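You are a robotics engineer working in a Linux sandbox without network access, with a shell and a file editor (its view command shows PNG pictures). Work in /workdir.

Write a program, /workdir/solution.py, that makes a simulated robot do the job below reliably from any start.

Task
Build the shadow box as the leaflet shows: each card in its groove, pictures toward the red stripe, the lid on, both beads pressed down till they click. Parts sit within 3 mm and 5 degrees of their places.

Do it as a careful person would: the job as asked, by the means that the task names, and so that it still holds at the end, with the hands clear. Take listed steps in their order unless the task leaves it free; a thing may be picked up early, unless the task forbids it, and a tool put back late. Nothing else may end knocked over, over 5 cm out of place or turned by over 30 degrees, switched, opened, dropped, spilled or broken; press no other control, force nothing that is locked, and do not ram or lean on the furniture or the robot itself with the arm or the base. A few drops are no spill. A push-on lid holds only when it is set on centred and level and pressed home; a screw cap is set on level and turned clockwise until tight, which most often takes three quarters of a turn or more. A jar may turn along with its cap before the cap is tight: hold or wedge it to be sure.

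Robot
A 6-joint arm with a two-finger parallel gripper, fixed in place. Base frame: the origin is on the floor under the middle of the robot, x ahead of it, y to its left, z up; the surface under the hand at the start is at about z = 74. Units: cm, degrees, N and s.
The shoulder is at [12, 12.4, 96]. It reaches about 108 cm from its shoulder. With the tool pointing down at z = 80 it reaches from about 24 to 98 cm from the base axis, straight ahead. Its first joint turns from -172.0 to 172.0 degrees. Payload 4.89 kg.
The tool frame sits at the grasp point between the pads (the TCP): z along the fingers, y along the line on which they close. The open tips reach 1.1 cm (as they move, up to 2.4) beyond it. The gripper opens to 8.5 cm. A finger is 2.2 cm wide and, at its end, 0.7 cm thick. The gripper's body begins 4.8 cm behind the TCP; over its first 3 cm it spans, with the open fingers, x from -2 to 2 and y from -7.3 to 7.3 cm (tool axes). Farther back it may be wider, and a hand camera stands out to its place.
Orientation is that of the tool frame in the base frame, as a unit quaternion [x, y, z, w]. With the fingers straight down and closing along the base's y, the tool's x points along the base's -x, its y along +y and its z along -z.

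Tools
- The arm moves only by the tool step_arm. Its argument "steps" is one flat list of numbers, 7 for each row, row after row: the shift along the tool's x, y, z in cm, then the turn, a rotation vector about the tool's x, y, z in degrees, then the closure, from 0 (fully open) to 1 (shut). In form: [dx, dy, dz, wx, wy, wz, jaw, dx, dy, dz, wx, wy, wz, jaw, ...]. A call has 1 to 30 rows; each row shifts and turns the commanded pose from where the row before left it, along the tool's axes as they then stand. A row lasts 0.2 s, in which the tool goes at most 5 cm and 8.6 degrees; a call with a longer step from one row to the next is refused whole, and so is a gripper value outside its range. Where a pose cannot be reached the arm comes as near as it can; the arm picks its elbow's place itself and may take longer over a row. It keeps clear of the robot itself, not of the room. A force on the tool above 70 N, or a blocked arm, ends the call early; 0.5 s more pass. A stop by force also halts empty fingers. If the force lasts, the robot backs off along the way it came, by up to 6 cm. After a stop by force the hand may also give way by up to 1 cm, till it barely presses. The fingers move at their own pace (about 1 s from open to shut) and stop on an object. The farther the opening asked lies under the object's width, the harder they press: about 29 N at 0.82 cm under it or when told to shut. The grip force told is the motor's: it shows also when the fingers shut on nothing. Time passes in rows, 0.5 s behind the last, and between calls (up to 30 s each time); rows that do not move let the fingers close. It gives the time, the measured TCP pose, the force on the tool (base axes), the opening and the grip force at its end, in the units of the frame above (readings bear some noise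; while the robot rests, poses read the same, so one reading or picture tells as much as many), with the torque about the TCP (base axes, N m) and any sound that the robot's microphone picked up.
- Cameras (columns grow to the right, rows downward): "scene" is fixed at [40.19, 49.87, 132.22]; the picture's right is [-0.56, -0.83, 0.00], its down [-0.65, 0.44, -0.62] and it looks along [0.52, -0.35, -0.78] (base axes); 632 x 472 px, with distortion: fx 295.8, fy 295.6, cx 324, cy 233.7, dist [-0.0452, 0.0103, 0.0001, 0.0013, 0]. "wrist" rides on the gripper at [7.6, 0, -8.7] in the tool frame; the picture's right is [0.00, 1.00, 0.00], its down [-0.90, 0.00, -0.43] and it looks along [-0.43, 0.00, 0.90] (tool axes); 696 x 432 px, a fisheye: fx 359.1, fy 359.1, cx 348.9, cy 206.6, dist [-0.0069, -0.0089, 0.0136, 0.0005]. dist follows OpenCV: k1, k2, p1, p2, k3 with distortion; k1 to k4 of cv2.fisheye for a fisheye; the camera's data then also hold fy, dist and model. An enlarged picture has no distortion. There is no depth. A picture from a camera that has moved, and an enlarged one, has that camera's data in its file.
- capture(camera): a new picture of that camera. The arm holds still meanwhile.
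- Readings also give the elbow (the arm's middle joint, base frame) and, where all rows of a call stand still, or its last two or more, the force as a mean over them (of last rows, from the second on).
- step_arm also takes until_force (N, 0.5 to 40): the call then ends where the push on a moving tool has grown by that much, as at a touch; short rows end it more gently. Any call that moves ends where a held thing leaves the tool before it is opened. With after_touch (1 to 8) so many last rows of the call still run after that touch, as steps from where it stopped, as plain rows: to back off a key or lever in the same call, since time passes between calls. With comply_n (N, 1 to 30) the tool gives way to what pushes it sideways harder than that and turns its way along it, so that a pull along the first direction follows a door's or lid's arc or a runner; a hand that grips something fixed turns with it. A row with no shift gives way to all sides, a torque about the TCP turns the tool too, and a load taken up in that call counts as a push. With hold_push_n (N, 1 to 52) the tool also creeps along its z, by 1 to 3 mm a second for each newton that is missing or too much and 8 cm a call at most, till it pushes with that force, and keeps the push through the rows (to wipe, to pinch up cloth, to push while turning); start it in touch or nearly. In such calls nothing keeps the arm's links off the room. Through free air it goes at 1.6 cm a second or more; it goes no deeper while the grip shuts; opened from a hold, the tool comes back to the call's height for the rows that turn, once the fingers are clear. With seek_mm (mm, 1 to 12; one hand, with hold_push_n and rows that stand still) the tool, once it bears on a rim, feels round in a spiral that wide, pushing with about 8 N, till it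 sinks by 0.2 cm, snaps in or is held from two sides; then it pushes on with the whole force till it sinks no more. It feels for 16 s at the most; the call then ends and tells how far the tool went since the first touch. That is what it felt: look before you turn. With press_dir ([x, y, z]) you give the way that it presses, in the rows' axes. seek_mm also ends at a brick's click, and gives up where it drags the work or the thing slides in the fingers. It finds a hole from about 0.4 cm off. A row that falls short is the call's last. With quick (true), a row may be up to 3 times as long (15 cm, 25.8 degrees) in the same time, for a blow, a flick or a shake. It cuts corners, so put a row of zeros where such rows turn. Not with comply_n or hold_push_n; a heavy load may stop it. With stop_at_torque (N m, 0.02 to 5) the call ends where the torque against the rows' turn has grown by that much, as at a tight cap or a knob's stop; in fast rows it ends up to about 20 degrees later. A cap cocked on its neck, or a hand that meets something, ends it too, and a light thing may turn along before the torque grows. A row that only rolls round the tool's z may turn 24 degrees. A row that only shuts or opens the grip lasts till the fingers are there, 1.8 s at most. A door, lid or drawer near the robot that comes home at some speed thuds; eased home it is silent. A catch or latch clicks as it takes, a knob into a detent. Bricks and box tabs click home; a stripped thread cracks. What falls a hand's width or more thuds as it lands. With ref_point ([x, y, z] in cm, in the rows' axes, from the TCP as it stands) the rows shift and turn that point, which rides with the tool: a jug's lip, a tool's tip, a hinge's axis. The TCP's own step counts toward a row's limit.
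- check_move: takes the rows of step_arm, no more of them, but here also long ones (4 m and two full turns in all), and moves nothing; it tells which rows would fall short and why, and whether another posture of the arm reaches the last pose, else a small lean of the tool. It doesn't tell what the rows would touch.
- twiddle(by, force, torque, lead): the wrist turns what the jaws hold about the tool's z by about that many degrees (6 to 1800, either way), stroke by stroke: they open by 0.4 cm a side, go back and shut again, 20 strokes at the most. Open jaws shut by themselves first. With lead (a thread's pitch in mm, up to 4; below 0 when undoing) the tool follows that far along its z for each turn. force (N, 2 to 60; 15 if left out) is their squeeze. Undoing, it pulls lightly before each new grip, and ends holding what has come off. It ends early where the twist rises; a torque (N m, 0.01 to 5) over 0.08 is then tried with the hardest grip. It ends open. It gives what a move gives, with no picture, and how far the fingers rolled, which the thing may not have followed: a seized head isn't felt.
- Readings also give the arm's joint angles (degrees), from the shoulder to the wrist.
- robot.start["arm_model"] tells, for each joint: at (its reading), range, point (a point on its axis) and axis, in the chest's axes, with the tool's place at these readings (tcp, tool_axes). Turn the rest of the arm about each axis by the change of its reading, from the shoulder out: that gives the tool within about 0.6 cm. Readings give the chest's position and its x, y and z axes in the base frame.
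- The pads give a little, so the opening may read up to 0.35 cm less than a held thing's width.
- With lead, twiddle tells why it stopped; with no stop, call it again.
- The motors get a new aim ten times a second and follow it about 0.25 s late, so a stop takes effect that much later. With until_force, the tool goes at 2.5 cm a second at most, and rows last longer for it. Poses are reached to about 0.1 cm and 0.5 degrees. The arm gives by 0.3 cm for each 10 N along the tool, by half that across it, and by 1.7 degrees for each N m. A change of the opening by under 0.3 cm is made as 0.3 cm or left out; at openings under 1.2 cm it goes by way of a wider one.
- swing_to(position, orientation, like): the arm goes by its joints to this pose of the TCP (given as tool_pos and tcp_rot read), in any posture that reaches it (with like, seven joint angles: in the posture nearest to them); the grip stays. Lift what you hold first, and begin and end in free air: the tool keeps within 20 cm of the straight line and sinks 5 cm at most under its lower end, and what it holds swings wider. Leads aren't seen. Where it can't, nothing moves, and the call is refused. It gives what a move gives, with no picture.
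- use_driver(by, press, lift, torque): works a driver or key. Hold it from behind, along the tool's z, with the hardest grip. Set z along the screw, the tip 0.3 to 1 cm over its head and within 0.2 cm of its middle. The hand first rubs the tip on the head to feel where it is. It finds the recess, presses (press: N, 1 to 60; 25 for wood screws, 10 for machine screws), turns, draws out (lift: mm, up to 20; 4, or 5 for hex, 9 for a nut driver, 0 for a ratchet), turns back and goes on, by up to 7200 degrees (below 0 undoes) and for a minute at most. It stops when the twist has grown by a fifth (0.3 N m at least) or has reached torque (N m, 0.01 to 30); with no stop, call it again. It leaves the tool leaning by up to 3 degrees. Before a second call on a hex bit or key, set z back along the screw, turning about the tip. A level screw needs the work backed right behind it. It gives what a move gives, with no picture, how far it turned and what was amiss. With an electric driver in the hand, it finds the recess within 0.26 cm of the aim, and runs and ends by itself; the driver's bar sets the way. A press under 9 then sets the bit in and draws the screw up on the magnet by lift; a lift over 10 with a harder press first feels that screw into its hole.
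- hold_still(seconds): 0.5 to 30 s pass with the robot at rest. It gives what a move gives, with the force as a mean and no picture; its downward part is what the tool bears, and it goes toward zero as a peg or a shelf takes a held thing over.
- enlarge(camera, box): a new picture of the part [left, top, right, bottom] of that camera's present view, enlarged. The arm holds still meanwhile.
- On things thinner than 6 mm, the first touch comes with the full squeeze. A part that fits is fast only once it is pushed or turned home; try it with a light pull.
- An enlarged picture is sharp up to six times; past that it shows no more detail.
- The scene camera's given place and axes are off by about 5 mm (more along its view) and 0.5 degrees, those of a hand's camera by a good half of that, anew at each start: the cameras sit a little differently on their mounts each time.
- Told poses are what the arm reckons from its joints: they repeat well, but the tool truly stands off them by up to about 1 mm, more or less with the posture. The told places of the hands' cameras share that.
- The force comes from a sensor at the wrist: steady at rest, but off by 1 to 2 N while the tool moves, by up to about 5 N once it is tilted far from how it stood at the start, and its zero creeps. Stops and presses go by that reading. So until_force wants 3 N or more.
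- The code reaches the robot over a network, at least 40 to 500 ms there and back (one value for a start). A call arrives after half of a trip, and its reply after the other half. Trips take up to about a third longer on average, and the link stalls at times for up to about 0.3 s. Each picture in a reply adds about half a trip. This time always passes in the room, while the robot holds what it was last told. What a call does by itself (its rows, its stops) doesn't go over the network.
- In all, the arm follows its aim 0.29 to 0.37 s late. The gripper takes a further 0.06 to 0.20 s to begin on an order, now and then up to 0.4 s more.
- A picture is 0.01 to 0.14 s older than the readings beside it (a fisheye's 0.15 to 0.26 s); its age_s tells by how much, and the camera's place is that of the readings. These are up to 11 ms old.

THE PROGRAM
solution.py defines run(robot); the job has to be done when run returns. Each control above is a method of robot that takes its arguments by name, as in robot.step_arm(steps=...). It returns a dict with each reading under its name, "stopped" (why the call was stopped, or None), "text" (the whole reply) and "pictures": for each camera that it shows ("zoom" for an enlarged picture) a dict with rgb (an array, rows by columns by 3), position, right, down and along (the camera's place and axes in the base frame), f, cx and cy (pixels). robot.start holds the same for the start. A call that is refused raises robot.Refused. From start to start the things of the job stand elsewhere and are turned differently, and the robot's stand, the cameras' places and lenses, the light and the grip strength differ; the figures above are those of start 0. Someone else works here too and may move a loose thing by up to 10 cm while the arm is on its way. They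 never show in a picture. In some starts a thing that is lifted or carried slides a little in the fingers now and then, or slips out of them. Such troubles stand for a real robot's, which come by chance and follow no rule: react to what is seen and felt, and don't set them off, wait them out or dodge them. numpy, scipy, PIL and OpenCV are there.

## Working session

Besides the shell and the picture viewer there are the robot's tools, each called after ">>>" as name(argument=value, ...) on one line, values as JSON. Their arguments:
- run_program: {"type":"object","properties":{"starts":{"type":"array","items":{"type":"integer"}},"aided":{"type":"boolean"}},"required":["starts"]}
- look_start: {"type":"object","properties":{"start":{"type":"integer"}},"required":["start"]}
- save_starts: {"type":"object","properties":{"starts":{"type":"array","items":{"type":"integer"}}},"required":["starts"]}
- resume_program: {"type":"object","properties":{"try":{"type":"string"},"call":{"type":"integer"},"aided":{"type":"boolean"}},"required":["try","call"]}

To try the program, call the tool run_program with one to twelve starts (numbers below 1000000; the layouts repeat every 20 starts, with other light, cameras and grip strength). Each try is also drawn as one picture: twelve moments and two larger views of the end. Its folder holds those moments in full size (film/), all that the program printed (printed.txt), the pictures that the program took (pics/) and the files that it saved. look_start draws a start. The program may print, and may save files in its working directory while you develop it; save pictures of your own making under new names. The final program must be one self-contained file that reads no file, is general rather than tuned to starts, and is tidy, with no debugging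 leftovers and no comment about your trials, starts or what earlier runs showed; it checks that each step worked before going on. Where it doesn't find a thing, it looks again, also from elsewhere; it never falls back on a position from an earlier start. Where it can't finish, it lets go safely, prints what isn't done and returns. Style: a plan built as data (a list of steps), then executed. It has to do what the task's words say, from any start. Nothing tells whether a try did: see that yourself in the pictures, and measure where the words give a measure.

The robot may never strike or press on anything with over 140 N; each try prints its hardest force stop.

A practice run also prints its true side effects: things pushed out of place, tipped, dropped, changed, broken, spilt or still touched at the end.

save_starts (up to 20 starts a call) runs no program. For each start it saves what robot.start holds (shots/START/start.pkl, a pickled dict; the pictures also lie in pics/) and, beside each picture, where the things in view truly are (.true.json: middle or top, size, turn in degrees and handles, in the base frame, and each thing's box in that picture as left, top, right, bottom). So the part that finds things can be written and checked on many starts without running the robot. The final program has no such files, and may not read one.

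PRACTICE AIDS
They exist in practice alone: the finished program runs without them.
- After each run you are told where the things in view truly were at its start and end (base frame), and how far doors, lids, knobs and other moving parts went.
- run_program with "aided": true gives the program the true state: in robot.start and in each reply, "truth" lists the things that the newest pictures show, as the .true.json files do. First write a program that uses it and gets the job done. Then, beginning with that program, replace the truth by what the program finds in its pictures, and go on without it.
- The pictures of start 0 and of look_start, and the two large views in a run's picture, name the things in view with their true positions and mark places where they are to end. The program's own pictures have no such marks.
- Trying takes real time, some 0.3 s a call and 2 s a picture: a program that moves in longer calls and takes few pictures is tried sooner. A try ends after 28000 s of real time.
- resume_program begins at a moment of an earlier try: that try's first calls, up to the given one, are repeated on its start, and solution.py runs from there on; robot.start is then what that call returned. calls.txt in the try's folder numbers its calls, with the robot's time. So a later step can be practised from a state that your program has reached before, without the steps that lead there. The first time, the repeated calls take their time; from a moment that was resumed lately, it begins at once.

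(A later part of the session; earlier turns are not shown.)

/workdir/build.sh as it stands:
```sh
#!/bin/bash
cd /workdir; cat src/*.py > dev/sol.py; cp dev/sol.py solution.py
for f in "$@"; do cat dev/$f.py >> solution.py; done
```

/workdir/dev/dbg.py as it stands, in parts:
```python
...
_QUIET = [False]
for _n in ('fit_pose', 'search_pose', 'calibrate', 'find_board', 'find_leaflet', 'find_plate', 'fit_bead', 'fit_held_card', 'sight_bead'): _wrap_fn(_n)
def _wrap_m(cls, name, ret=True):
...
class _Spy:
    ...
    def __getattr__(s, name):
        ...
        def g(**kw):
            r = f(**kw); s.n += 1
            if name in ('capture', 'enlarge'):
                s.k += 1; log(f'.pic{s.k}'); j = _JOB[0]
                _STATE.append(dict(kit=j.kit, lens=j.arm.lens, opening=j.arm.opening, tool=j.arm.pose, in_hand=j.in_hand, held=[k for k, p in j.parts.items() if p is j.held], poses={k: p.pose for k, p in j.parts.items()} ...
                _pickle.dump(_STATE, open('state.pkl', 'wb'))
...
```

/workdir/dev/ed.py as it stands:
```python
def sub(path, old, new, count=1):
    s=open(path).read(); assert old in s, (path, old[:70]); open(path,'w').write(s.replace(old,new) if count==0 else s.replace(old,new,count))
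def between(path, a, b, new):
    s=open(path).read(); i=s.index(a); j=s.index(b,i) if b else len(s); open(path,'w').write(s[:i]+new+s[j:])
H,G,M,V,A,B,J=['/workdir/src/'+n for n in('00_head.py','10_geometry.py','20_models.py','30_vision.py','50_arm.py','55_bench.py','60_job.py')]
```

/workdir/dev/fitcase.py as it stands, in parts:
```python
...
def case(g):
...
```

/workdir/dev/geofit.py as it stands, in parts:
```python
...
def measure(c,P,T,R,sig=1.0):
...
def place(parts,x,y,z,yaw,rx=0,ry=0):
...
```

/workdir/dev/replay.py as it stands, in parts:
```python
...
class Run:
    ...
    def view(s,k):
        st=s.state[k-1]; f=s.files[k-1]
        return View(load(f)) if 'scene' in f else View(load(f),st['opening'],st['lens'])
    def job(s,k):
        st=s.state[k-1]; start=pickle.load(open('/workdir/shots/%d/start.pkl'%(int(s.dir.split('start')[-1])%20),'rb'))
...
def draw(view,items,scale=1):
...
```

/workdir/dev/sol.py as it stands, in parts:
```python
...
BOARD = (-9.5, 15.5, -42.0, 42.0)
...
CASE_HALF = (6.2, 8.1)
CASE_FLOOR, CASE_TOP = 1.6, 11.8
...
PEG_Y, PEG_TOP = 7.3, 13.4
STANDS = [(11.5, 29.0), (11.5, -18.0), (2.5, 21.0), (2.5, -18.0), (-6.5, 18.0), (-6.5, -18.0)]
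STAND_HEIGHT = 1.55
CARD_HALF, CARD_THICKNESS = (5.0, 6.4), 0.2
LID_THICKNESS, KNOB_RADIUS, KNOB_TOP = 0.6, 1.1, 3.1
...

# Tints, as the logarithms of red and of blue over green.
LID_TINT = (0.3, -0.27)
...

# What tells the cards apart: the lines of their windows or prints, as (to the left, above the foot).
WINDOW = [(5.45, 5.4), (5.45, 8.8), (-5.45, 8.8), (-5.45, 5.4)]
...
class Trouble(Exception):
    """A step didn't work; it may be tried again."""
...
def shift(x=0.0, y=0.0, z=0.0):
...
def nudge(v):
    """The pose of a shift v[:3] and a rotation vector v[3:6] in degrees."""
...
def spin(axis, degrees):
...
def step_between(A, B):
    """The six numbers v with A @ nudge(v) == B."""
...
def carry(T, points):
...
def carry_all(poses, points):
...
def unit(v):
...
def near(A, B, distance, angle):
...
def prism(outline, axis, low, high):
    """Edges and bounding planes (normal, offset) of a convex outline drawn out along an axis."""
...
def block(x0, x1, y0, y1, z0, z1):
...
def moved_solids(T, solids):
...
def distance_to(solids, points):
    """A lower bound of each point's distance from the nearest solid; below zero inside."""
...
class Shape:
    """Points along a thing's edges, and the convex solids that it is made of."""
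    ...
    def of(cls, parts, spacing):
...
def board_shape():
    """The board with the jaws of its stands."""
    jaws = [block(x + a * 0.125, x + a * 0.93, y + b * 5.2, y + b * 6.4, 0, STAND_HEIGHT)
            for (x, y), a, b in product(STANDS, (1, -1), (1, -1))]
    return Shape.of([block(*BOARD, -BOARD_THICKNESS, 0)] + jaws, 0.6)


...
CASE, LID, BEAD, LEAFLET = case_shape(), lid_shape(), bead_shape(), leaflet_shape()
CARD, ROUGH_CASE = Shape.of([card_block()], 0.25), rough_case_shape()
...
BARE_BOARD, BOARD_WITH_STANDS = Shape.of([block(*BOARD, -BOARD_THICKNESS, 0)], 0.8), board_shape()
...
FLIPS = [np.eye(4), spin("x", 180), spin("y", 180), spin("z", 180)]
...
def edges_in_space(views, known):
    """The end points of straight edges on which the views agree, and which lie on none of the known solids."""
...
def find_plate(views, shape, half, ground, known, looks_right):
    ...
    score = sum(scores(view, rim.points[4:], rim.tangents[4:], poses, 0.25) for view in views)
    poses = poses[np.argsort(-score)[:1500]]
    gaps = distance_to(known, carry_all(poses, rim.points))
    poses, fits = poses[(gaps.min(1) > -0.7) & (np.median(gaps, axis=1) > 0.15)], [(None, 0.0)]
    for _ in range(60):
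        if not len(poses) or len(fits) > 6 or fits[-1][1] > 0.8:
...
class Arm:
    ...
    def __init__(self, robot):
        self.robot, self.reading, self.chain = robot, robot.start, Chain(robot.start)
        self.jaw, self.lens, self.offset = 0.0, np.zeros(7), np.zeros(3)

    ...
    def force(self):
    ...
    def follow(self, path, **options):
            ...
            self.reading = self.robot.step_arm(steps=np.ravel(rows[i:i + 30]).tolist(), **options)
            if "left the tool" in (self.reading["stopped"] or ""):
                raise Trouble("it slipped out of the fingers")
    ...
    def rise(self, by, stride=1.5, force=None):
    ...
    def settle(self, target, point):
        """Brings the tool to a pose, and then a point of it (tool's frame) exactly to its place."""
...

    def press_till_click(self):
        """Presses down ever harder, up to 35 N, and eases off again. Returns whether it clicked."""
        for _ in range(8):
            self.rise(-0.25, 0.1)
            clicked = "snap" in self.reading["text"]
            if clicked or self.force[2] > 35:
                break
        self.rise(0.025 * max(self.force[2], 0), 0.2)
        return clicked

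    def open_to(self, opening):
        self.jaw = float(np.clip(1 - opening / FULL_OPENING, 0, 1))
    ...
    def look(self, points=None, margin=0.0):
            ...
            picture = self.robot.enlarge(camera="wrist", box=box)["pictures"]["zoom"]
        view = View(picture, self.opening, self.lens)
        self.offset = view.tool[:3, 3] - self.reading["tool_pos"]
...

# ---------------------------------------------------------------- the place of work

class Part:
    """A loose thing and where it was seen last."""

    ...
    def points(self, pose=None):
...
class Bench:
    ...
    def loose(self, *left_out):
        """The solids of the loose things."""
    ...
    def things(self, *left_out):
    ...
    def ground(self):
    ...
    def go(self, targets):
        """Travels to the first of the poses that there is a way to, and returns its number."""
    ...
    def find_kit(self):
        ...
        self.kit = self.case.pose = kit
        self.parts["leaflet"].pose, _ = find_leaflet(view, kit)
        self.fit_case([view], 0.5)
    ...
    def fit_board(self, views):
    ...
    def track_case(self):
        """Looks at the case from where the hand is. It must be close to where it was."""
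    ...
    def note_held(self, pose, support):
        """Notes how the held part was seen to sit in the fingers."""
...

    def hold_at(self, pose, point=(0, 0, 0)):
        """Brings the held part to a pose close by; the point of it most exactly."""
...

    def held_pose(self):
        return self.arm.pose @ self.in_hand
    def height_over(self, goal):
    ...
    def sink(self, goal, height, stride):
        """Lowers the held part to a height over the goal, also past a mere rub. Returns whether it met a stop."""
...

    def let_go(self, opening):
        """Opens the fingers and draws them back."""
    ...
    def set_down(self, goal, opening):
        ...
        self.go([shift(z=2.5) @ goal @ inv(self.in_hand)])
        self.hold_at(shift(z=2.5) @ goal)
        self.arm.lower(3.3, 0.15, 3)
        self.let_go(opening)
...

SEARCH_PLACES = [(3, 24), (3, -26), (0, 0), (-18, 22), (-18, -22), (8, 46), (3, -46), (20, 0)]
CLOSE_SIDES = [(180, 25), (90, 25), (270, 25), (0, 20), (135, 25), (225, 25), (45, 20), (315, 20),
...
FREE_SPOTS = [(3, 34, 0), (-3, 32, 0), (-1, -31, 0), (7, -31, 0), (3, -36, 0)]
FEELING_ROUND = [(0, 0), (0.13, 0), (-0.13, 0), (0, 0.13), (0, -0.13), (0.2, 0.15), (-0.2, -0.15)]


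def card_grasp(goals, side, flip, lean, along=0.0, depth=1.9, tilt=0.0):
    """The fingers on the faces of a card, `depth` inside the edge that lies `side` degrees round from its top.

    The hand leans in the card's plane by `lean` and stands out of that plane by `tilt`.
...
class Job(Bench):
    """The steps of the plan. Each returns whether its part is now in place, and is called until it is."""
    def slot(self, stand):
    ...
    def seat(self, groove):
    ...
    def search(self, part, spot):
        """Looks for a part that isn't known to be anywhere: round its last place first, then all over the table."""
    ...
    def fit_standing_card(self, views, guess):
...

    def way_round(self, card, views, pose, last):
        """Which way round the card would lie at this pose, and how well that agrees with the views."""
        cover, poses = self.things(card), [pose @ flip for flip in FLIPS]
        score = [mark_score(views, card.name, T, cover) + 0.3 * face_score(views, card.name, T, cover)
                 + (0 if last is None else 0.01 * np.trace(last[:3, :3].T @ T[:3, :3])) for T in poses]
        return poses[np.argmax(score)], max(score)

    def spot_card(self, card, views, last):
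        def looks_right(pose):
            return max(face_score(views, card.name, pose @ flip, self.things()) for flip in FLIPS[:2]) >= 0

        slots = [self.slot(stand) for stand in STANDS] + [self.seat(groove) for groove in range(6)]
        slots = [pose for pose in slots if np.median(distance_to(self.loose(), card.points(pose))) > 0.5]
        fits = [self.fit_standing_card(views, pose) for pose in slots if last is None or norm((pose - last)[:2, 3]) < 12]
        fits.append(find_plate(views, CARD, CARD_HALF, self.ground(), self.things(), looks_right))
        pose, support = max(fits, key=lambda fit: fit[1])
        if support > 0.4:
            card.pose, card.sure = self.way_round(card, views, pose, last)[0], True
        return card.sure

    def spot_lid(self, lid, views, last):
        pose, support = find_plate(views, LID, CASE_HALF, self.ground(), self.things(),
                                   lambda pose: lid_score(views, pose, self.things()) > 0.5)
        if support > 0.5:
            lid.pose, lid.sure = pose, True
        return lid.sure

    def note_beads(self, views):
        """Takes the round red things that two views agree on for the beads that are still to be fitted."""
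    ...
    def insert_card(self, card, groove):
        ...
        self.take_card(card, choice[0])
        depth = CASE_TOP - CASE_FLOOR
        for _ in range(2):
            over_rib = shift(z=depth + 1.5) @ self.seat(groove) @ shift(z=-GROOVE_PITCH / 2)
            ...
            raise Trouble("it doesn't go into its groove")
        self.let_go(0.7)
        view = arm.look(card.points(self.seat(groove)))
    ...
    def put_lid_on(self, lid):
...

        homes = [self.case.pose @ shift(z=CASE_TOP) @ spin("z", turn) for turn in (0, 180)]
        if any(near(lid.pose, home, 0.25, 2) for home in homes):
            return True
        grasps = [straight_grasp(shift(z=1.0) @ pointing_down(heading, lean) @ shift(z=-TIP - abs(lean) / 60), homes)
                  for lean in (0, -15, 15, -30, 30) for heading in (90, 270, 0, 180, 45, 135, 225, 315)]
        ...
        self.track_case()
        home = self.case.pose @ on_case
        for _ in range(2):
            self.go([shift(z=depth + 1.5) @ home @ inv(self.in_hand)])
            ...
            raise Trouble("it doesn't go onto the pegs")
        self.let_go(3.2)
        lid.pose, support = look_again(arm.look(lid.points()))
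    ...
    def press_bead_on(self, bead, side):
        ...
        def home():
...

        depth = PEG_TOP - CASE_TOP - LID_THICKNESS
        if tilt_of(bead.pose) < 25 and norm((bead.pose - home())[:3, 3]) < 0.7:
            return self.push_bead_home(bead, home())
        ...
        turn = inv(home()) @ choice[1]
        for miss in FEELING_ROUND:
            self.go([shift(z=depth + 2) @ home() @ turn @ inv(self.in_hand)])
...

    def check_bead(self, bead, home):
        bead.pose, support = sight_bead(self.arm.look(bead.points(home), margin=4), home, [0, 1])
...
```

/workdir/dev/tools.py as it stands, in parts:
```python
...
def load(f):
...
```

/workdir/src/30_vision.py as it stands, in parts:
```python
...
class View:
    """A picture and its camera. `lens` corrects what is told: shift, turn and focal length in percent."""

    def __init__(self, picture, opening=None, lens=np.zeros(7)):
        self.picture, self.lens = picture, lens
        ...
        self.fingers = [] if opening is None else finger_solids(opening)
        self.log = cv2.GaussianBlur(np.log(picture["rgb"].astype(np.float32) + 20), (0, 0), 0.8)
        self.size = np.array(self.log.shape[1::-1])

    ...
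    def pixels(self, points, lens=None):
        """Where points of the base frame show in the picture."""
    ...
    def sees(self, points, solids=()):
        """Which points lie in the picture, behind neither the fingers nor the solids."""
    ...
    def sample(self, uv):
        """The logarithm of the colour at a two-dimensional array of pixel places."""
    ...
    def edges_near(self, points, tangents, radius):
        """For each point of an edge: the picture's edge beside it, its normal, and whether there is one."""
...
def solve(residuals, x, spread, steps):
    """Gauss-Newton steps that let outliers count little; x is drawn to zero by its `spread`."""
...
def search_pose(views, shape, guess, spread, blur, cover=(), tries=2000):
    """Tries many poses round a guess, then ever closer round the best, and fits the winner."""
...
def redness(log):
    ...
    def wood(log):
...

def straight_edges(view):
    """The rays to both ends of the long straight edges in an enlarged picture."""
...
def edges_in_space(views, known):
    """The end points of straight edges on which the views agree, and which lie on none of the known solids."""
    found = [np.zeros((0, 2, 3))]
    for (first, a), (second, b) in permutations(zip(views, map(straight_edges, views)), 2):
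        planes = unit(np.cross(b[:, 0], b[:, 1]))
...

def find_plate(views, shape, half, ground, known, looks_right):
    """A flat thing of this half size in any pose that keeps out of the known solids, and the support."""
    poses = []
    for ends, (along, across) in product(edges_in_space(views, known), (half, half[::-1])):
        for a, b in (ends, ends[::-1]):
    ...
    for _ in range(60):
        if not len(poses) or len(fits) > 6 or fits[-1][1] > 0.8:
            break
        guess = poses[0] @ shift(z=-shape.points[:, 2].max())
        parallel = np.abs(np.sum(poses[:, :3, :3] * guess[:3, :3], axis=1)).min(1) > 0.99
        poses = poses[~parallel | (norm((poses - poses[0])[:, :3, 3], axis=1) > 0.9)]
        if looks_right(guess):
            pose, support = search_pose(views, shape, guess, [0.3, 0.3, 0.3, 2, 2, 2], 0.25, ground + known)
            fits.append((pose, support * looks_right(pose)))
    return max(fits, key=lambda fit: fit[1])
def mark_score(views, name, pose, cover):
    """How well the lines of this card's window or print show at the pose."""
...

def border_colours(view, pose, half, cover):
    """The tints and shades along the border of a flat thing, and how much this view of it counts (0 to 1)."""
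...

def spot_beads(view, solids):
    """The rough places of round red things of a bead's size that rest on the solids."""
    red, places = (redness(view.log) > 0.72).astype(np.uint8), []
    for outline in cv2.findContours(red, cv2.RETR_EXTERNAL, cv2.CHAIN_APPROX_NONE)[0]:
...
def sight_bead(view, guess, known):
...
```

View /tmp/m.png

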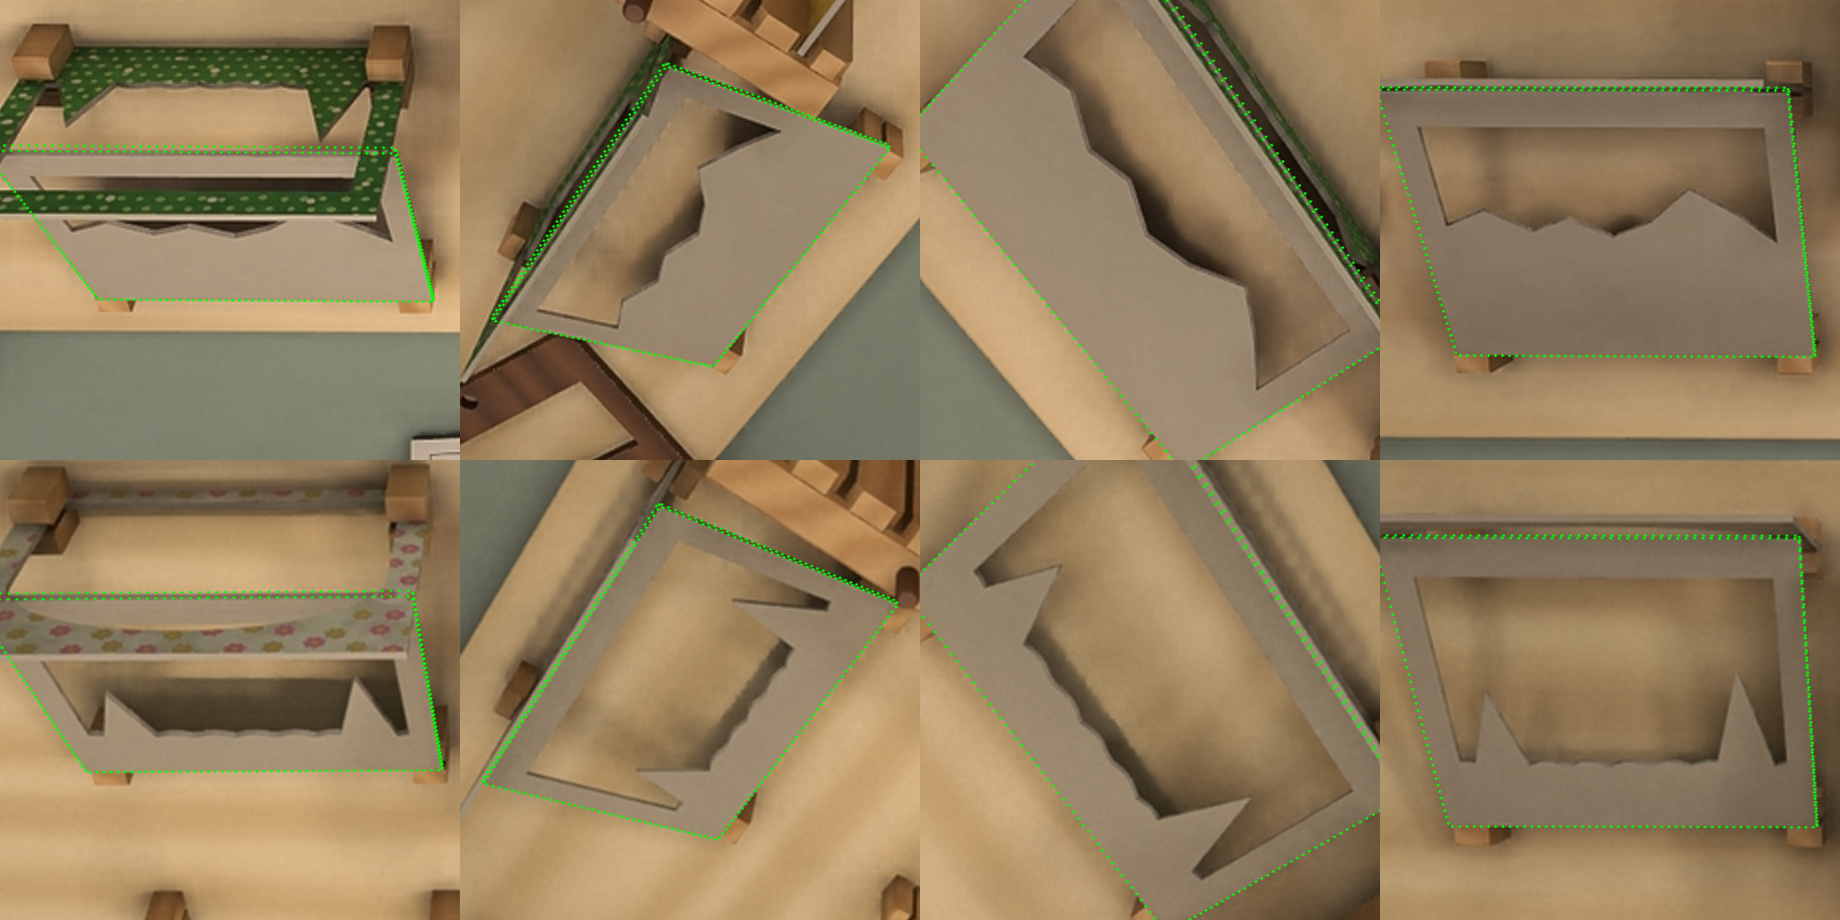

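```bash
cd /workdir/dev && cat > t_tmp.py <<'E'
from replay import *
def shape(p,stands):
    y0,y1,w,s,h,c,ch=p
    return Shape.of([prism([(x+k*s,0),(x+k*w,0),(x+k*w,h-ch),(x+k*(w-c),h),(x+k*(s+c),h),(x+k*s,h-ch)],1,y+b*y0,y+b*y1) for k in(1,-1) for b in(1,-1) for x,y in stands],0.15)
R=Run('016_start6'); n=len(R.state); j=R.job(n); views=[R.view(k) for k in range(n-3,n+1)]
for h in np.arange(1.4,3.1,.2):
    T,s=search_pose(views,shape([5.2,6.4,.93,.125,h,.12,.15],[STANDS[0],STANDS[2],STANDS[4]]),j.kit,np.array([.1,.1,.01,.01,.01,.1]),0.1,j.loose()); print(round(h,1),step_between(j.kit,T),round(s,2))
R=Run('015_start4'); ims=[]
for k in (60,61,62):
    v=R.view(k); j=R.job(k); ims.append(cv2.resize(draw(v,[(BOARD_WITH_STANDS,j.kit)],1),(600,600)))
R=Run('016_start6')
ims2=[]
for k in (n-3,n-2,n-1):
    v=R.view(k); j=R.job(k); im=draw(v,[(BOARD_WITH_STANDS,j.kit)],4); c=(v.pixels(carry(j.kit,(2.5,15,1)))*4).astype(int); im=cv2.copyMakeBorder(im,300,300,300,300,0); ims2.append(im[c[1]:c[1]+600,c[0]:c[0]+600])
cv2.imwrite('/tmp/m.png',np.hstack(ims2))
E
python t_tmp.py
```

```text
1.4 [ 0.01 -0.18  0.01 -0.   -0.    0.06] 0.61
1.6 [-0.   -0.17  0.02  0.01  0.    0.03] 0.61
1.8 [ 0.01 -0.17  0.05  0.    0.02  0.07] 0.65
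2.0 [ 0.01 -0.17  0.06  0.03  0.    0.06] 0.7
2.2 [-0.01 -0.16  0.03  0.03 -0.    0.01] 0.76
2.4 [-0.01 -0.17  0.01 -0.    0.02  0.02] 0.8
2.6 [-0.03 -0.19 -0.04 -0.03  0.01  0.03] 0.78
2.8 [-0.03 -0.2  -0.02 -0.02 -0.02  0.05] 0.69
3.0 [-0.04 -0.19 -0.03  0.03  0.02  0.01] 0.65
```

View /tmp/m.png

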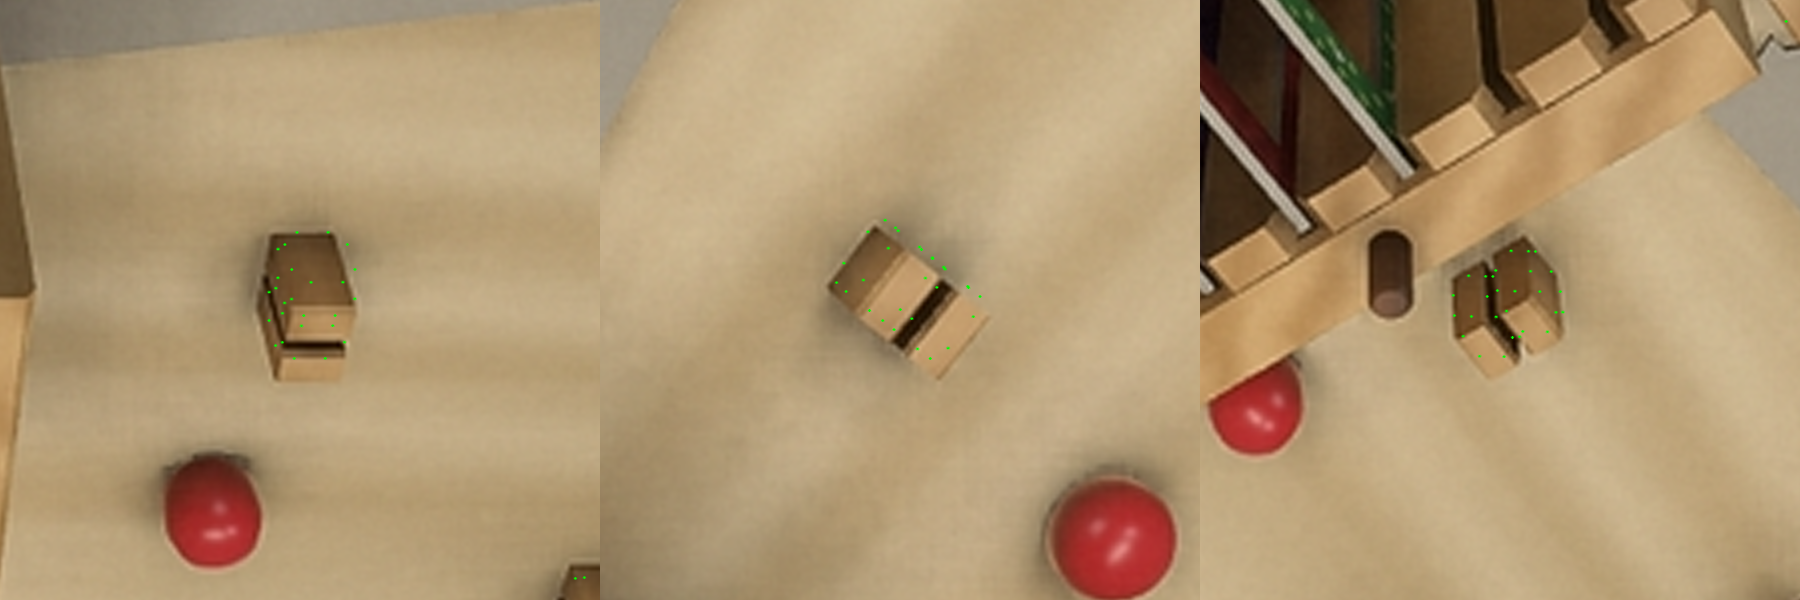

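```bash
cd /workdir/dev && cat > t_tmp.py <<'E'
from replay import *
def parts(p,stands):
    y0,y1,w,s,h,c,ch=p[:7]
    return [prism([(x+k*s,0),(x+k*w,0),(x+k*w,h-ch),(x+k*(w-c),h),(x+k*(s+c),h),(x+k*s,h-ch)],1,y+b*y0,y+b*y1) for k in(1,-1) for b in(1,-1) for x,y in stands]
for name,stands in (('016_start6',[STANDS[0],STANDS[2],STANDS[4]]),('016_start5',[STANDS[0],STANDS[2]]),('016_start12',[STANDS[1],STANDS[2]])):
    R=Run(name); n=len(R.state); j=R.job(n); vs=[R.view(k) for k in range(n-3,n+1)]
    x=np.array([5.2,6.4,.93,.125,2.4,.12,.15,0,0,0,0])
    def T(x): return j.kit@nudge([*x[7:10],0,0,x[10]])
    def pts(x):
        e=np.concatenate([p[0] for p in parts(x,stands)]); e=e[norm(e[:,1]-e[:,0],axis=1)>.4]
        t=np.linspace(.25,.75,4)[:,None,None]
        return carry(T(x),(e[:,0]*(1-t)+e[:,1]*t).reshape(-1,3)),np.tile(unit(e[:,1]-e[:,0]),(4,1))@T(x)[:3,:3].T
    x0=x.copy()
    for rad in(6,4,3,2,2):
        P,Tn=pts(x); M=[]
        for v in vs:
            seen=v.sees(P,moved_solids(T(x),[p[1] for p in parts(x,stands)])+j.loose()); uv,nn,ok=v.edges_near(P,Tn,rad); M.append((v,uv,nn,ok&seen))
        x=x0+solve(lambda d:np.concatenate([((v.pixels(pts(x0+d)[0])-uv)*nn).sum(1)[ok] for v,uv,nn,ok in M])*3/rad,x-x0,[.2]*5+[.03,.03]+[.3]*4,3)
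    print(name,x)
E
python t_tmp.py
```

```text
016_start6 [ 5.2   6.4   0.92  0.11  2.38  0.07  0.13 -0.02 -0.16 -0.02 -0.01]
016_start5 [ 5.21  6.4   0.94  0.11  2.34  0.05  0.13  0.07  0.09 -0.11  0.01]
016_start12 [ 5.19  6.38  0.93  0.11  2.38  0.1   0.14  0.08  0.01  0.04 -0.04]
```

```bash
cd /workdir
PYTHONPATH=dev:$PYTHONPATH python - <<'E'
from ed import *
sub(H,"STAND_HEIGHT = 1.55","STAND_HEIGHT = 2.4")
between(H,"# Tints, as","# What tells",'''# Looks: the logarithms of red and of blue over green, less those of the board's wood, and how speckled a thing is.
LID_LOOK, BACK_LOOK, BEAD_REDNESS = (0.15, 0.0, 0.04), (-0.045, 0.1, 0.01), 0.57
CARD_LOOKS = {"yellow sunset card": (0.07, -0.6, 0.08), "purple hill card": (0.17, 0.6, 0.04),
              "red town card": (0.76, 0.11, 0.06), "green tree card": (-0.42, -0.32, 0.16),
              "blue river card": (-0.42, 0.56, 0.04), "cream arch card": (-0.02, 0.06, 0.16)}

''')
between(M,"    jaws = [block(x + a","    return Shape.of([block(*BOARD",'''    top = STAND_HEIGHT
    jaw = np.array([(0.12, 0), (0.93, 0), (0.93, top - 0.14), (0.83, top), (0.22, top), (0.12, top - 0.14)])
    jaws = [prism(jaw * (a, 1) + (x, 0), 1, y + b * 5.2, y + b * 6.4) for (x, y), a, b in product(STANDS, (1, -1), (1, -1))]
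''')
sub(V,'''    """A picture and its camera. `lens` corrects what is told: shift, turn and focal length in percent."""

    def __init__(self, picture, opening=None, lens=np.zeros(7)):''','''    """A picture and its camera. `lens` corrects what is told: shift, turn and focal length in percent."""

    def __init__(self, picture, opening=None, lens=np.zeros(7), cast=np.zeros(3, np.float32)):''')
sub(V,"(0, 0), 0.8)\n        self.size","(0, 0), 0.8) - cast\n        self.size")
between(V,"def border_colours","def spot_beads",'''def look_score(views, pose, half, looks, cover):
    """The share of a flat thing's border that has the looks of its face and back; less where little of it shows."""
    x, y = np.subtract(half, 0.45)
    border, alike, total = carry(pose, Shape.of([block(-x, x, -y, y, 0, 1e-3)], 0.6).points), 0.0, 0.4
    for view in views:
        seen, facing = view.sees(border, cover), unit(view.eye - pose[:3, 3]) @ pose[:3, 2]
        if abs(facing) > 0.25 and seen.sum() > 20:
            log, look = view.sample(view.pixels(border)[None])[0][seen], looks[int(facing < 0)]
            tints = (log - log[:, 1:2])[:, ::2]
            shown = np.insert(tints, 2, 2 * np.median(norm(np.diff(tints, axis=0), axis=1)), axis=1)
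            alike += abs(facing) * np.sum(norm(shown - look, axis=1) < 0.05 + 0.3 * norm(look)) / len(border)
            total += abs(facing) * seen.mean()
    return alike / total


''')
sub(V,"(redness(view.log) > 0.72)","(redness(view.log) > BEAD_REDNESS)")
sub(V,'''def find_plate(views, shape, half, ground, known, looks_right):
    """A flat thing of this half size in any pose that keeps out of the known solids, and the support."""
    poses = []''','''def find_plate(views, shape, half, looks, ground, known):
    """A flat thing of this half size and these looks, in any pose clear of the known solids, and the support."""
    def likeness(pose):
        return max(look_score(views, pose @ shift(z=face), half, sides, known) for sides in {looks, looks[::-1]})

    poses, face = [], shape.points[:, 2].max()''')
sub(V,"        guess = poses[0] @ shift(z=-shape.points[:, 2].max())","        guess = poses[0] @ shift(z=-face)")
sub(V,"        if looks_right(guess):","        if likeness(guess) > 0.25:")
sub(V,"support * looks_right(pose)))","support * min(likeness(pose) / 0.5, 1)))")
sub(V,"fits[-1][1] > 0.8","fits[-1][1] > 0.75")
sub(A,"self.jaw, self.lens, self.offset = 0.0, np.zeros(7), np.zeros(3)","self.jaw, self.clicked, self.offset = 0.0, False, np.zeros(3)\n        self.lens, self.cast = np.zeros(7), np.zeros(3, np.float32)")
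sub(A,"View(picture, self.opening, self.lens)","View(picture, self.opening, self.lens, self.cast)")
sub(A,'''            if "left the tool" in''','''            self.clicked |= "snap" in self.reading["text"]
            if "left the tool" in''')
between(A,"    def press_till_click","    def open_to",'''    def press_till_click(self):
        """Presses down ever harder, up to 35 N, and eases off again."""
        for _ in range(8):
            if not self.clicked and self.force[2] < 35:
                self.rise(-0.25, 0.1)
        self.rise(0.025 * max(self.force[2], 0), 0.2)

''')
sub(B,'''        self.parts["leaflet"].pose, _ = find''','''        wood = view.sample(view.pixels(carry(kit, np.linspace(BARE_BOARD.points, BARE_BOARD.points / 2, 5)[1:])))
        arm.cast = arm.cast + np.median(wood - wood[..., 1:2], axis=(0, 1))
        self.parts["leaflet"].pose, _ = find''')
between(B,"    def hold_at(self","    def held_pose",'')
between(B,"    def let_go(self","    def let_go(self",'''    def fit_in(self, place, measure, depth, step):
        """Lowers the held part into a place that deep, feeling round in steps where it stands up on a rim.

        Before each go, `measure` looks from just above; `place` tells the pose that the part is to have.
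        """
        for x, y in FEELING_ROUND:
            self.go([shift(z=depth + 2) @ place() @ inv(self.in_hand)])
            measure()
            goal = shift(*self.kit[:3, :3] @ (step * x, step * y, 0)) @ place()
            foot = carry(inv(goal), [*goal[:2, 3], self.held.points(goal)[:, 2].min()])
            self.arm.settle(shift(z=depth + 1.2) @ goal @ inv(self.in_hand), carry(self.in_hand, foot))
            legs = [(depth - 1, 0.12), (1.5, 0.5)] * (depth > 3) + [(-1, 0.1)]
            any(self.sink(goal, height, stride) for height, stride in legs)
            if self.height_over(goal) < 0.65 * min(depth, 3):
                return
            self.arm.rise(depth + 2 - self.height_over(goal), 0.7)
        raise Trouble("it doesn't go into its place")

''')
sub(B,"        self.hold_at(shift(z=2.5) @ goal)\n","        self.arm.settle(shift(z=2.5) @ goal @ inv(self.in_hand), self.in_hand[:3, 3])\n")
sub(B,"class Part:",'''FEELING_ROUND = [(0, 0), (0, 1), (0, -1), (1, 0), (-1, 0), (1, 1), (-1, -1), (1, -1), (-1, 1)]


class Part:''')
sub(B,"# ---------------------------------------------------------------- the place of work\n\n\n","# ---------------------------------------------------------------- the place of work\n\n") if "work\n\n\n" in open(B).read() else None
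between(J,"FEELING_ROUND = ","\n\ndef card_grasp","")
sub(J,"SEARCH_PLACES = [(3, 24), (3, -26),","SEARCH_PLACES = [(3, -26), (3, 24),")
between(J,"    def way_round(self","    def note_beads",'''    def way_round(self, card, views, pose, last):
        """Which way round the card would lie at this pose, and how well that agrees with the views."""
        cover, poses, looks = self.things(card), [pose @ flip for flip in FLIPS], (CARD_LOOKS[card.name], BACK_LOOK)
        score = [mark_score(views, card.name, T, cover) + 0.6 * look_score(views, T, CARD_HALF, looks, cover)
                 + (0 if last is None else 0.01 * np.trace(last[:3, :3].T @ T[:3, :3])) for T in poses]
        return poses[np.argmax(score)], max(score)

    def spot_card(self, card, views, last):
        slots = [self.slot(stand) for stand in STANDS] + [self.seat(groove) for groove in range(6)]
        slots = [pose for pose in slots if np.median(distance_to(self.loose(), card.points(pose))) > 0.5]
        fits = [self.fit_standing_card(views, pose) for pose in slots if views[0].sees(pose[None, :3, 3])[0]]
        looks = CARD_LOOKS[card.name], BACK_LOOK
        fits.append(find_plate(views, CARD, CARD_HALF, looks, self.ground(), self.things()))
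        pose, support = max(fits, key=lambda fit: fit[1])
        if support > 0.5:
            card.pose, card.sure = self.way_round(card, views, pose, last)[0], True
        return card.sure

    def spot_lid(self, lid, views, last):
        pose, support = find_plate(views, LID, CASE_HALF, (LID_LOOK, LID_LOOK), self.ground(), self.things())
        if support > 0.5:
            lid.pose, lid.sure = pose, True
        return lid.sure

''')
between(J,"        depth = CASE_TOP - CASE_FLOOR\n","        self.let_go(0.7)",'''        self.fit_in(lambda: self.seat(groove), self.track_case, CASE_TOP - CASE_FLOOR, 0.22)
''')
between(J,"        home = self.case.pose @ on_case\n        for _","        self.let_go(3.2)",'''        self.fit_in(lambda: self.case.pose @ on_case, measure, depth, 0.15)
''')
sub(J,"near(lid.pose, home, 0.25, 2)\n\n    # ---- the beads","near(lid.pose, self.case.pose @ on_case, 0.25, 2)\n\n    # ---- the beads")
sub(J,'''        homes = [self.case.pose @ shift(z=CASE_TOP)''','''        def measure():
            view = arm.look(lid.points(self.held_pose()))
            self.note_held(*search_pose([view], LID, self.held_pose(), [0.1, 0.1, 0.4, 1.5, 1.5, 1.5], 0.15))

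        homes = [self.case.pose @ shift(z=CASE_TOP)''')
between(J,"        for miss in FEELING_ROUND:","    def check_bead",'''        self.fit_in(lambda: home() @ turn, measure, PEG_TOP - CASE_TOP - LID_THICKNESS, 0.13)
        arm.press_till_click()
        self.let_go(2.8)
        return self.check_bead(bead, home()) and arm.clicked

''')
sub(J,'''        depth = PEG_TOP - CASE_TOP - LID_THICKNESS
        if tilt_of''','''        def measure():
            self.track_case()
            self.note_held(*sight_bead(arm.look(bead.points(self.held_pose()), margin=4), self.held_pose(), [0, 1]))

        arm.clicked = False
        if tilt_of''')
sub('dev/dbg.py',"'fit_bead', 'fit_held_card', 'sight_bead')","'fit_bead', 'sight_bead')")
sub('dev/dbg.py',"lens=j.arm.lens,","lens=j.arm.lens, cast=j.arm.cast,")
sub('dev/replay.py',"View(load(f),st['opening'],st['lens'])","View(load(f),st['opening'],st['lens'],s.cast(st))")
sub('dev/replay.py',"    def job(s,k):",'''    def cast(s,st):
        if 'cast' in st: return st['cast']
        if not hasattr(s,'c'):
            v=View(load(s.files[1])); w=v.sample(v.pixels(carry(s.state[3]['kit'],np.linspace(BARE_BOARD.points,BARE_BOARD.points/2,5)[1:]))); s.c=np.median(w-w[...,1:2],axis=(0,1))
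        return s.c
    def job(s,k):''')
E
./build.sh dbg; cd dev; cat > t_drop.py <<'E'
from replay import *
import sys,re,sol
fp=sol.find_plate; sp=sol.Job.fit_standing_card
def f1(*a):
    r=fp(*a); print('   plate',None if r[0] is None else (inv(j.kit)@r[0])[:3,3],round(r[1],2)); return r
def f2(s,v,g):
    r=sp(s,v,g); print(f'({(inv(j.kit)@g)[0,3]:.1f},{(inv(j.kit)@g)[1,3]:.0f}):{r[1]:.2f}',end=' '); return r
sol.find_plate=f1; sol.Job.fit_standing_card=f2
for name in sys.argv[1:]:
    R=Run(name); n=len(R.state); j=R.job(n)
    card=j.parts[re.search(r'DROP (.*? card)',open(R.dir+'/printed.txt').read()).group(1)]
    true=re.search(r'  at (.*)',open(R.dir+'/printed.txt').read()).group(1)
    last,card.pose=card.pose,None
    views=[R.view(k) for k in range(n-3,n+1)]
    t0=time.time(); j.fit_board(views); ok=j.spot_card(card,views,last)
    print(name,card.name,'true',true,f'{time.time()-t0:.0f}s')
    if ok:
        K=inv(j.kit)@card.pose; print('   found',K[:3,3],'x',K[:3,0],'z',K[:3,2],np.round([(mark_score(views,card.name,card.pose@f,j.things(card)),look_score(views,card.pose@f,CARD_HALF,(CARD_LOOKS[card.name],BACK_LOOK),j.things(card))) for f in FLIPS],2).tolist())
E
(python t_drop.py 016_start{2,6,8,9,3} > /tmp/a.txt 2>&1 &  python t_drop.py 016_start{11,12,5,10,14} > /tmp/b.txt 2>&1; wait); cat /tmp/a.txt /tmp/b.txt
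```

```text
(11.5,-18):0.17    plate [17.28  9.32  6.4 ] 0.34
016_start2 purple hill card true [  7.1 -18.    4.5] -90.0 66 23s
(11.5,29):0.21 (11.5,-18):0.19 (2.5,21):0.13 (2.5,-18):0.14 (-6.5,18):0.19    plate [18.4  -6.03  3.7 ] 0.44
016_start6 blue river card true [-8.  14.4  0.2] -83.0 90 32s
(11.5,-18):0.20 (2.5,21):0.12 (2.5,-18):0.19    plate [17.16  1.05  3.31] 0.34
016_start8 green tree card true [ -1.3 -17.8   5.2] -15.0 89 19s
(11.5,-18):0.42    plate [ 13.42 -15.1    1.74] 0.81
016_start9 purple hill card true [ 13.5 -15.4   1.8] -113.0 99 11s
   found [ 13.42 -15.1    1.74] x [ 0.9   0.41 -0.14] z [ 0.24 -0.19  0.95] [[0.74, 0.87], [0.55, 0.0], [0.07, 0.0], [0.07, 0.87]]
(11.5,-18):0.83    plate [ 11.52 -18.21   5.04] 0.83
016_start3 purple hill card true [ 11.7 -18.3   5.1] -90.0 0 12s
   found [ 11.52 -18.21   5.04] x [-0.  0.  1.] z [-1.  0. -0.] [[0.73, 0.57], [0.6, 0.0], [0.15, 0.0], [0.15, 0.57]]
(11.5,-18):0.19 (2.5,-18):0.12    plate [ 17.64 -16.46   3.37] 0.37
016_start11 green tree card true [ -1.7 -18.1   4.4] -90.0 66 28s
(11.5,-18):0.36 (2.5,-18):0.14    plate [15.37 -2.01  3.92] 0.41
016_start12 green tree card true [ -1.8 -18.1   4.4] -90.0 66 28s
(11.5,29):0.18 (11.5,-18):0.11 (2.5,21):0.14 (-6.5,18):0.82    plate [-6.47 18.04  4.9 ] 0.79
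016_start5 blue river card true [-6.5 18.1  5. ] -90.0 0 17s
   found [-6.47 18.04  4.91] x [-0. -0.  1.] z [-1.  0. -0.] [[0.74, 0.53], [0.74, 0.0], [0.42, 0.0], [0.42, 0.53]]
(11.5,29):0.16 (2.5,21):0.66    plate [ 2.51 20.62  4.97] 0.6
016_start10 red town card true [ 2.4 20.8  5.1] -90.0 0 28s
   found [ 2.45 20.6   4.99] x [-0.02 -0.    1.  ] z [-1.    0.01 -0.02] [[0.52, 0.55], [0.38, 0.0], [0.16, 0.0], [0.19, 0.55]]
(11.5,-18):0.74    plate [ 11.57 -17.61   4.99] 0.69
016_start14 purple hill card true [ 11.6 -17.7   5.1] -90.0 0 23s
   found [ 11.55 -17.62   5.  ] x [-0.01  0.    1.  ] z [-1.    0.   -0.01] [[0.8, 0.57], [0.62, 0.0], [0.12, 0.0], [0.13, 0.57]]
```

```bash
cd /workdir/dev && cat > t_tmp.py <<'E'
from replay import *
import sol,re
G={'016_start6':shift(-8.1,14.35,.14)@spin('z',7),'016_start2':shift(7.08,-17.87,4.3)@spin('y',23),'016_start11':shift(-1.88,-18.15,4.4)@spin('y',24)}
src=open('sol.py').read(); i=src.index('def find_plate'); k=src.index('    for _ in range(60)',i)
exec(src[i:k].replace('def find_plate','def cands').replace("    poses = poses[np.argsort(-score)[:1500]]","    allp=poses[np.argsort(-score)]; alls=-np.sort(-score); poses=allp[:1500]")+'    return poses,allp,alls,likeness\n')
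for name,g in G.items():
    R=Run(name); n=len(R.state); j=R.job(n)
    card=j.parts[re.search(r'DROP (.*? card)',open(R.dir+'/printed.txt').read()).group(1)]; card.pose=None
    views=[R.view(k) for k in range(n-3,n+1)]; P=j.kit@g
    P,s=search_pose(views,CARD,P,[.3,.3,.3,2,2,2],.25,j.ground()+j.things())
    poses,allp,alls,like=cands(views,CARD,CARD_HALF,(CARD_LOOKS[card.name],BACK_LOOK),j.ground(),j.things())
    def rank(ps): 
        ok=(norm((ps-P)[:,:3,3],axis=1)<.9)&(np.abs(np.sum(ps[:,:3,:3]*P[:3,:3],axis=1)).min(1)>.99); return np.flatnonzero(ok)[:3]
    print(name,s,like(P),len(allp),rank(allp),alls[rank(allp)],alls[[0,100,1500]],len(poses),rank(poses))
    e=edges_in_space(views,j.things()); K=carry(inv(j.kit),e.mean(1)); print(len(e),'edges on leaflet',(K[:,0]>16).sum(),'on card',np.flatnonzero(np.abs(distance_to(moved_solids(P,CARD.solids),e)).max(1)<.3))
    print(np.round([[*(inv(j.kit)@p)[:3,3],like(p)] for p in poses[:60:6]],1).tolist())
E
python t_tmp.py
```

```text
016_start6 0.9324607553787587 0.8914439106676245 38676 [] [] [2.04 1.84 1.49] 610 []
200 edges on leaflet 39 on card []
[[2.5, -0.1, 4.4, 0.0], [4.6, -0.2, 4.4, 0.0], [1.9, 0.5, 5.9, 0.1], [4.5, 0.0, 4.3, 0.0], [-0.4, -0.1, 7.0, 0.0], [-0.4, -0.2, 7.1, 0.0], [1.9, 1.2, 5.7, 0.0], [18.0, 3.5, 3.4, 0.2], [1.6, -0.2, 7.1, 0.0], [-0.1, -0.1, 7.0, 0.0]]
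016_start2 0.8922079495879787 0.8469053505107018 30159 [] [] [1.84 1.57 1.06] 1241 []
200 edges on leaflet 36 on card []
[[2.1, -17.9, 5.1, 0.0], [2.1, -17.8, 5.1, 0.0], [2.1, -17.8, 5.0, 0.0], [4.6, 0.0, 7.0, 0.0], [2.1, -18.1, 5.1, 0.0], [2.7, -18.1, 5.1, 0.0], [5.1, -0.1, 7.4, 0.2], [2.6, -17.9, 5.1, 0.0], [2.6, -17.8, 5.1, 0.0], [2.0, -17.9, 5.2, 0.0]]
016_start11 0.8983890954151178 0.87367481222636 41007 [] [] [2.13 1.92 1.42] 625 []
200 edges on leaflet 23 on card []
[[5.0, 0.1, 4.4, 0.0], [4.3, -1.7, 6.7, 0.0], [4.2, 0.1, 7.2, 0.1], [4.7, -1.3, 5.8, 0.1], [5.6, 0.1, 3.3, 0.0], [4.1, 0.2, 7.3, 0.1], [3.2, 0.1, 7.0, 0.0], [4.2, 0.0, 3.5, 0.0], [2.2, 1.1, 5.7, 0.0], [4.5, 1.3, 5.7, 0.0]]
```

```bash
cd /workdir && PYTHONPATH=dev:$PYTHONPATH python - <<'E'
from ed import *
between(V,"def straight_edges","    found = [np.zeros((0, 2, 3))]",'''def tinted(view, uv, looks):
    """Which pixel places have the tint of one of the looks."""
    log = view.sample(uv)
    tints = (log - log[..., 1:2])[..., ::2]
    return np.any([norm(tints - look[:2], axis=-1) < 0.04 + 0.3 * norm(look) for look in looks], axis=0)


def straight_edges(view, looks):
    """The rays to both ends of the long straight edges in an enlarged picture that have these looks on a side."""
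    layers = [np.clip((view.log[..., c] - 3) * 97, 0, 255).astype(np.uint8) for c in (0, 2)]
    found = [cv2.createLineSegmentDetector().detect(layer)[0] for layer in layers]
    ends = np.vstack([np.zeros((1, 1, 4))] + [f for f in found if f is not None]).reshape(-1, 2, 2)
    along, aside = np.linspace(ends[:, 0], ends[:, 1], 9, axis=1), unit(np.diff(ends, axis=1))[..., ::-1] * (-4, 4)
    rays = view.rays(ends[np.any([tinted(view, along + s * aside, looks).mean(1) > 0.5 for s in (1, -1)], axis=0)])
    return rays[norm(rays[:, 0] - rays[:, 1], axis=1) > 0.05]


def edges_in_space(views, looks, known):
    """The end points of such edges on which the views agree, and which lie on none of the known solids."""
''')
sub(V,"permutations(zip(views, map(straight_edges, views)), 2)","permutations([(view, straight_edges(view, looks)) for view in views], 2)")
sub(V,"edges_in_space(views, known), (half","edges_in_space(views, looks, known), (half")
sub(V,'''    poses = poses[np.argsort(-score)[:1500]]
''','''    poses, score = poses[np.argsort(-score)[:8000]], -np.sort(-score)[:8000]
    border = carry_all(poses, rim.points[4:] * 0.92)
    score += sum(tinted(view, view.pixels(border), looks).mean(1) for view in views)
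    poses = poses[np.argsort(-score)[:1500]]
''')
E
./build.sh dbg; cd dev; (python t_drop.py 016_start{2,6,8} > /tmp/a.txt 2>&1 &  python t_drop.py 016_start{11,12,9} > /tmp/b.txt 2>&1; wait); cat /tmp/a.txt /tmp/b.txt
```

```text
(11.5,-18):0.17    plate [22.91  8.83  3.99] 0.65
016_start2 purple hill card true [  7.1 -18.    4.5] -90.0 66 23s
   found [22.91  8.83  3.99] x [-0.4  -0.01 -0.92] z [ 0.91  0.09 -0.39] [[0.07, 0.83], [0.06, 0.0], [0.07, 0.0], [0.05, 0.83]]
(11.5,29):0.21 (11.5,-18):0.19 (2.5,21):0.13 (2.5,-18):0.14 (-6.5,18):0.19    plate [-8.09 14.5   0.15] 0.93
016_start6 blue river card true [-8.  14.4  0.2] -83.0 90 19s
   found [-8.09 14.5   0.15] x [-0.99 -0.13  0.  ] z [-0.   -0.01 -1.  ] [[0.65, 0.89], [0.65, 0.0], [0.19, 0.0], [0.19, 0.89]]
(11.5,-18):0.20 (2.5,21):0.12 (2.5,-18):0.19    plate [ -1.35 -17.72   5.07] 0.78
016_start8 green tree card true [ -1.3 -17.8   5.2] -15.0 89 15s
   found [ -1.35 -17.72   5.07] x [-0.24 -0.97  0.02] z [-0.75  0.17 -0.64] [[0.59, 0.72], [0.6, 0.0], [0.21, 0.0], [0.23, 0.72]]
(11.5,-18):0.19 (2.5,-18):0.12    plate [ -1.9  -18.14   4.4 ] 0.89
016_start11 green tree card true [ -1.7 -18.1   4.4] -90.0 66 13s
   found [ -1.9  -18.14   4.4 ] x [-0.91 -0.    0.41] z [-0.41 -0.   -0.91] [[0.63, 0.87], [0.54, 0.0], [0.08, 0.0], [0.09, 0.87]]
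(11.5,-18):0.36 (2.5,-18):0.14    plate [ 20.06 -16.24   3.34] 0.81
016_start12 green tree card true [ -1.8 -18.1   4.4] -90.0 66 19s
   found [ 20.06 -16.24   3.34] x [-0.47  0.01 -0.89] z [ 0.88 -0.02 -0.47] [[0.42, 0.89], [0.42, 0.0], [0.23, 0.0], [0.22, 0.89]]
(11.5,-18):0.42    plate [ 13.42 -15.1    1.74] 0.81
016_start9 purple hill card true [ 13.5 -15.4   1.8] -113.0 99 12s
   found [ 13.42 -15.1    1.74] x [ 0.9   0.41 -0.14] z [ 0.24 -0.19  0.95] [[0.74, 0.87], [0.55, 0.0], [0.07, 0.0], [0.07, 0.87]]
```

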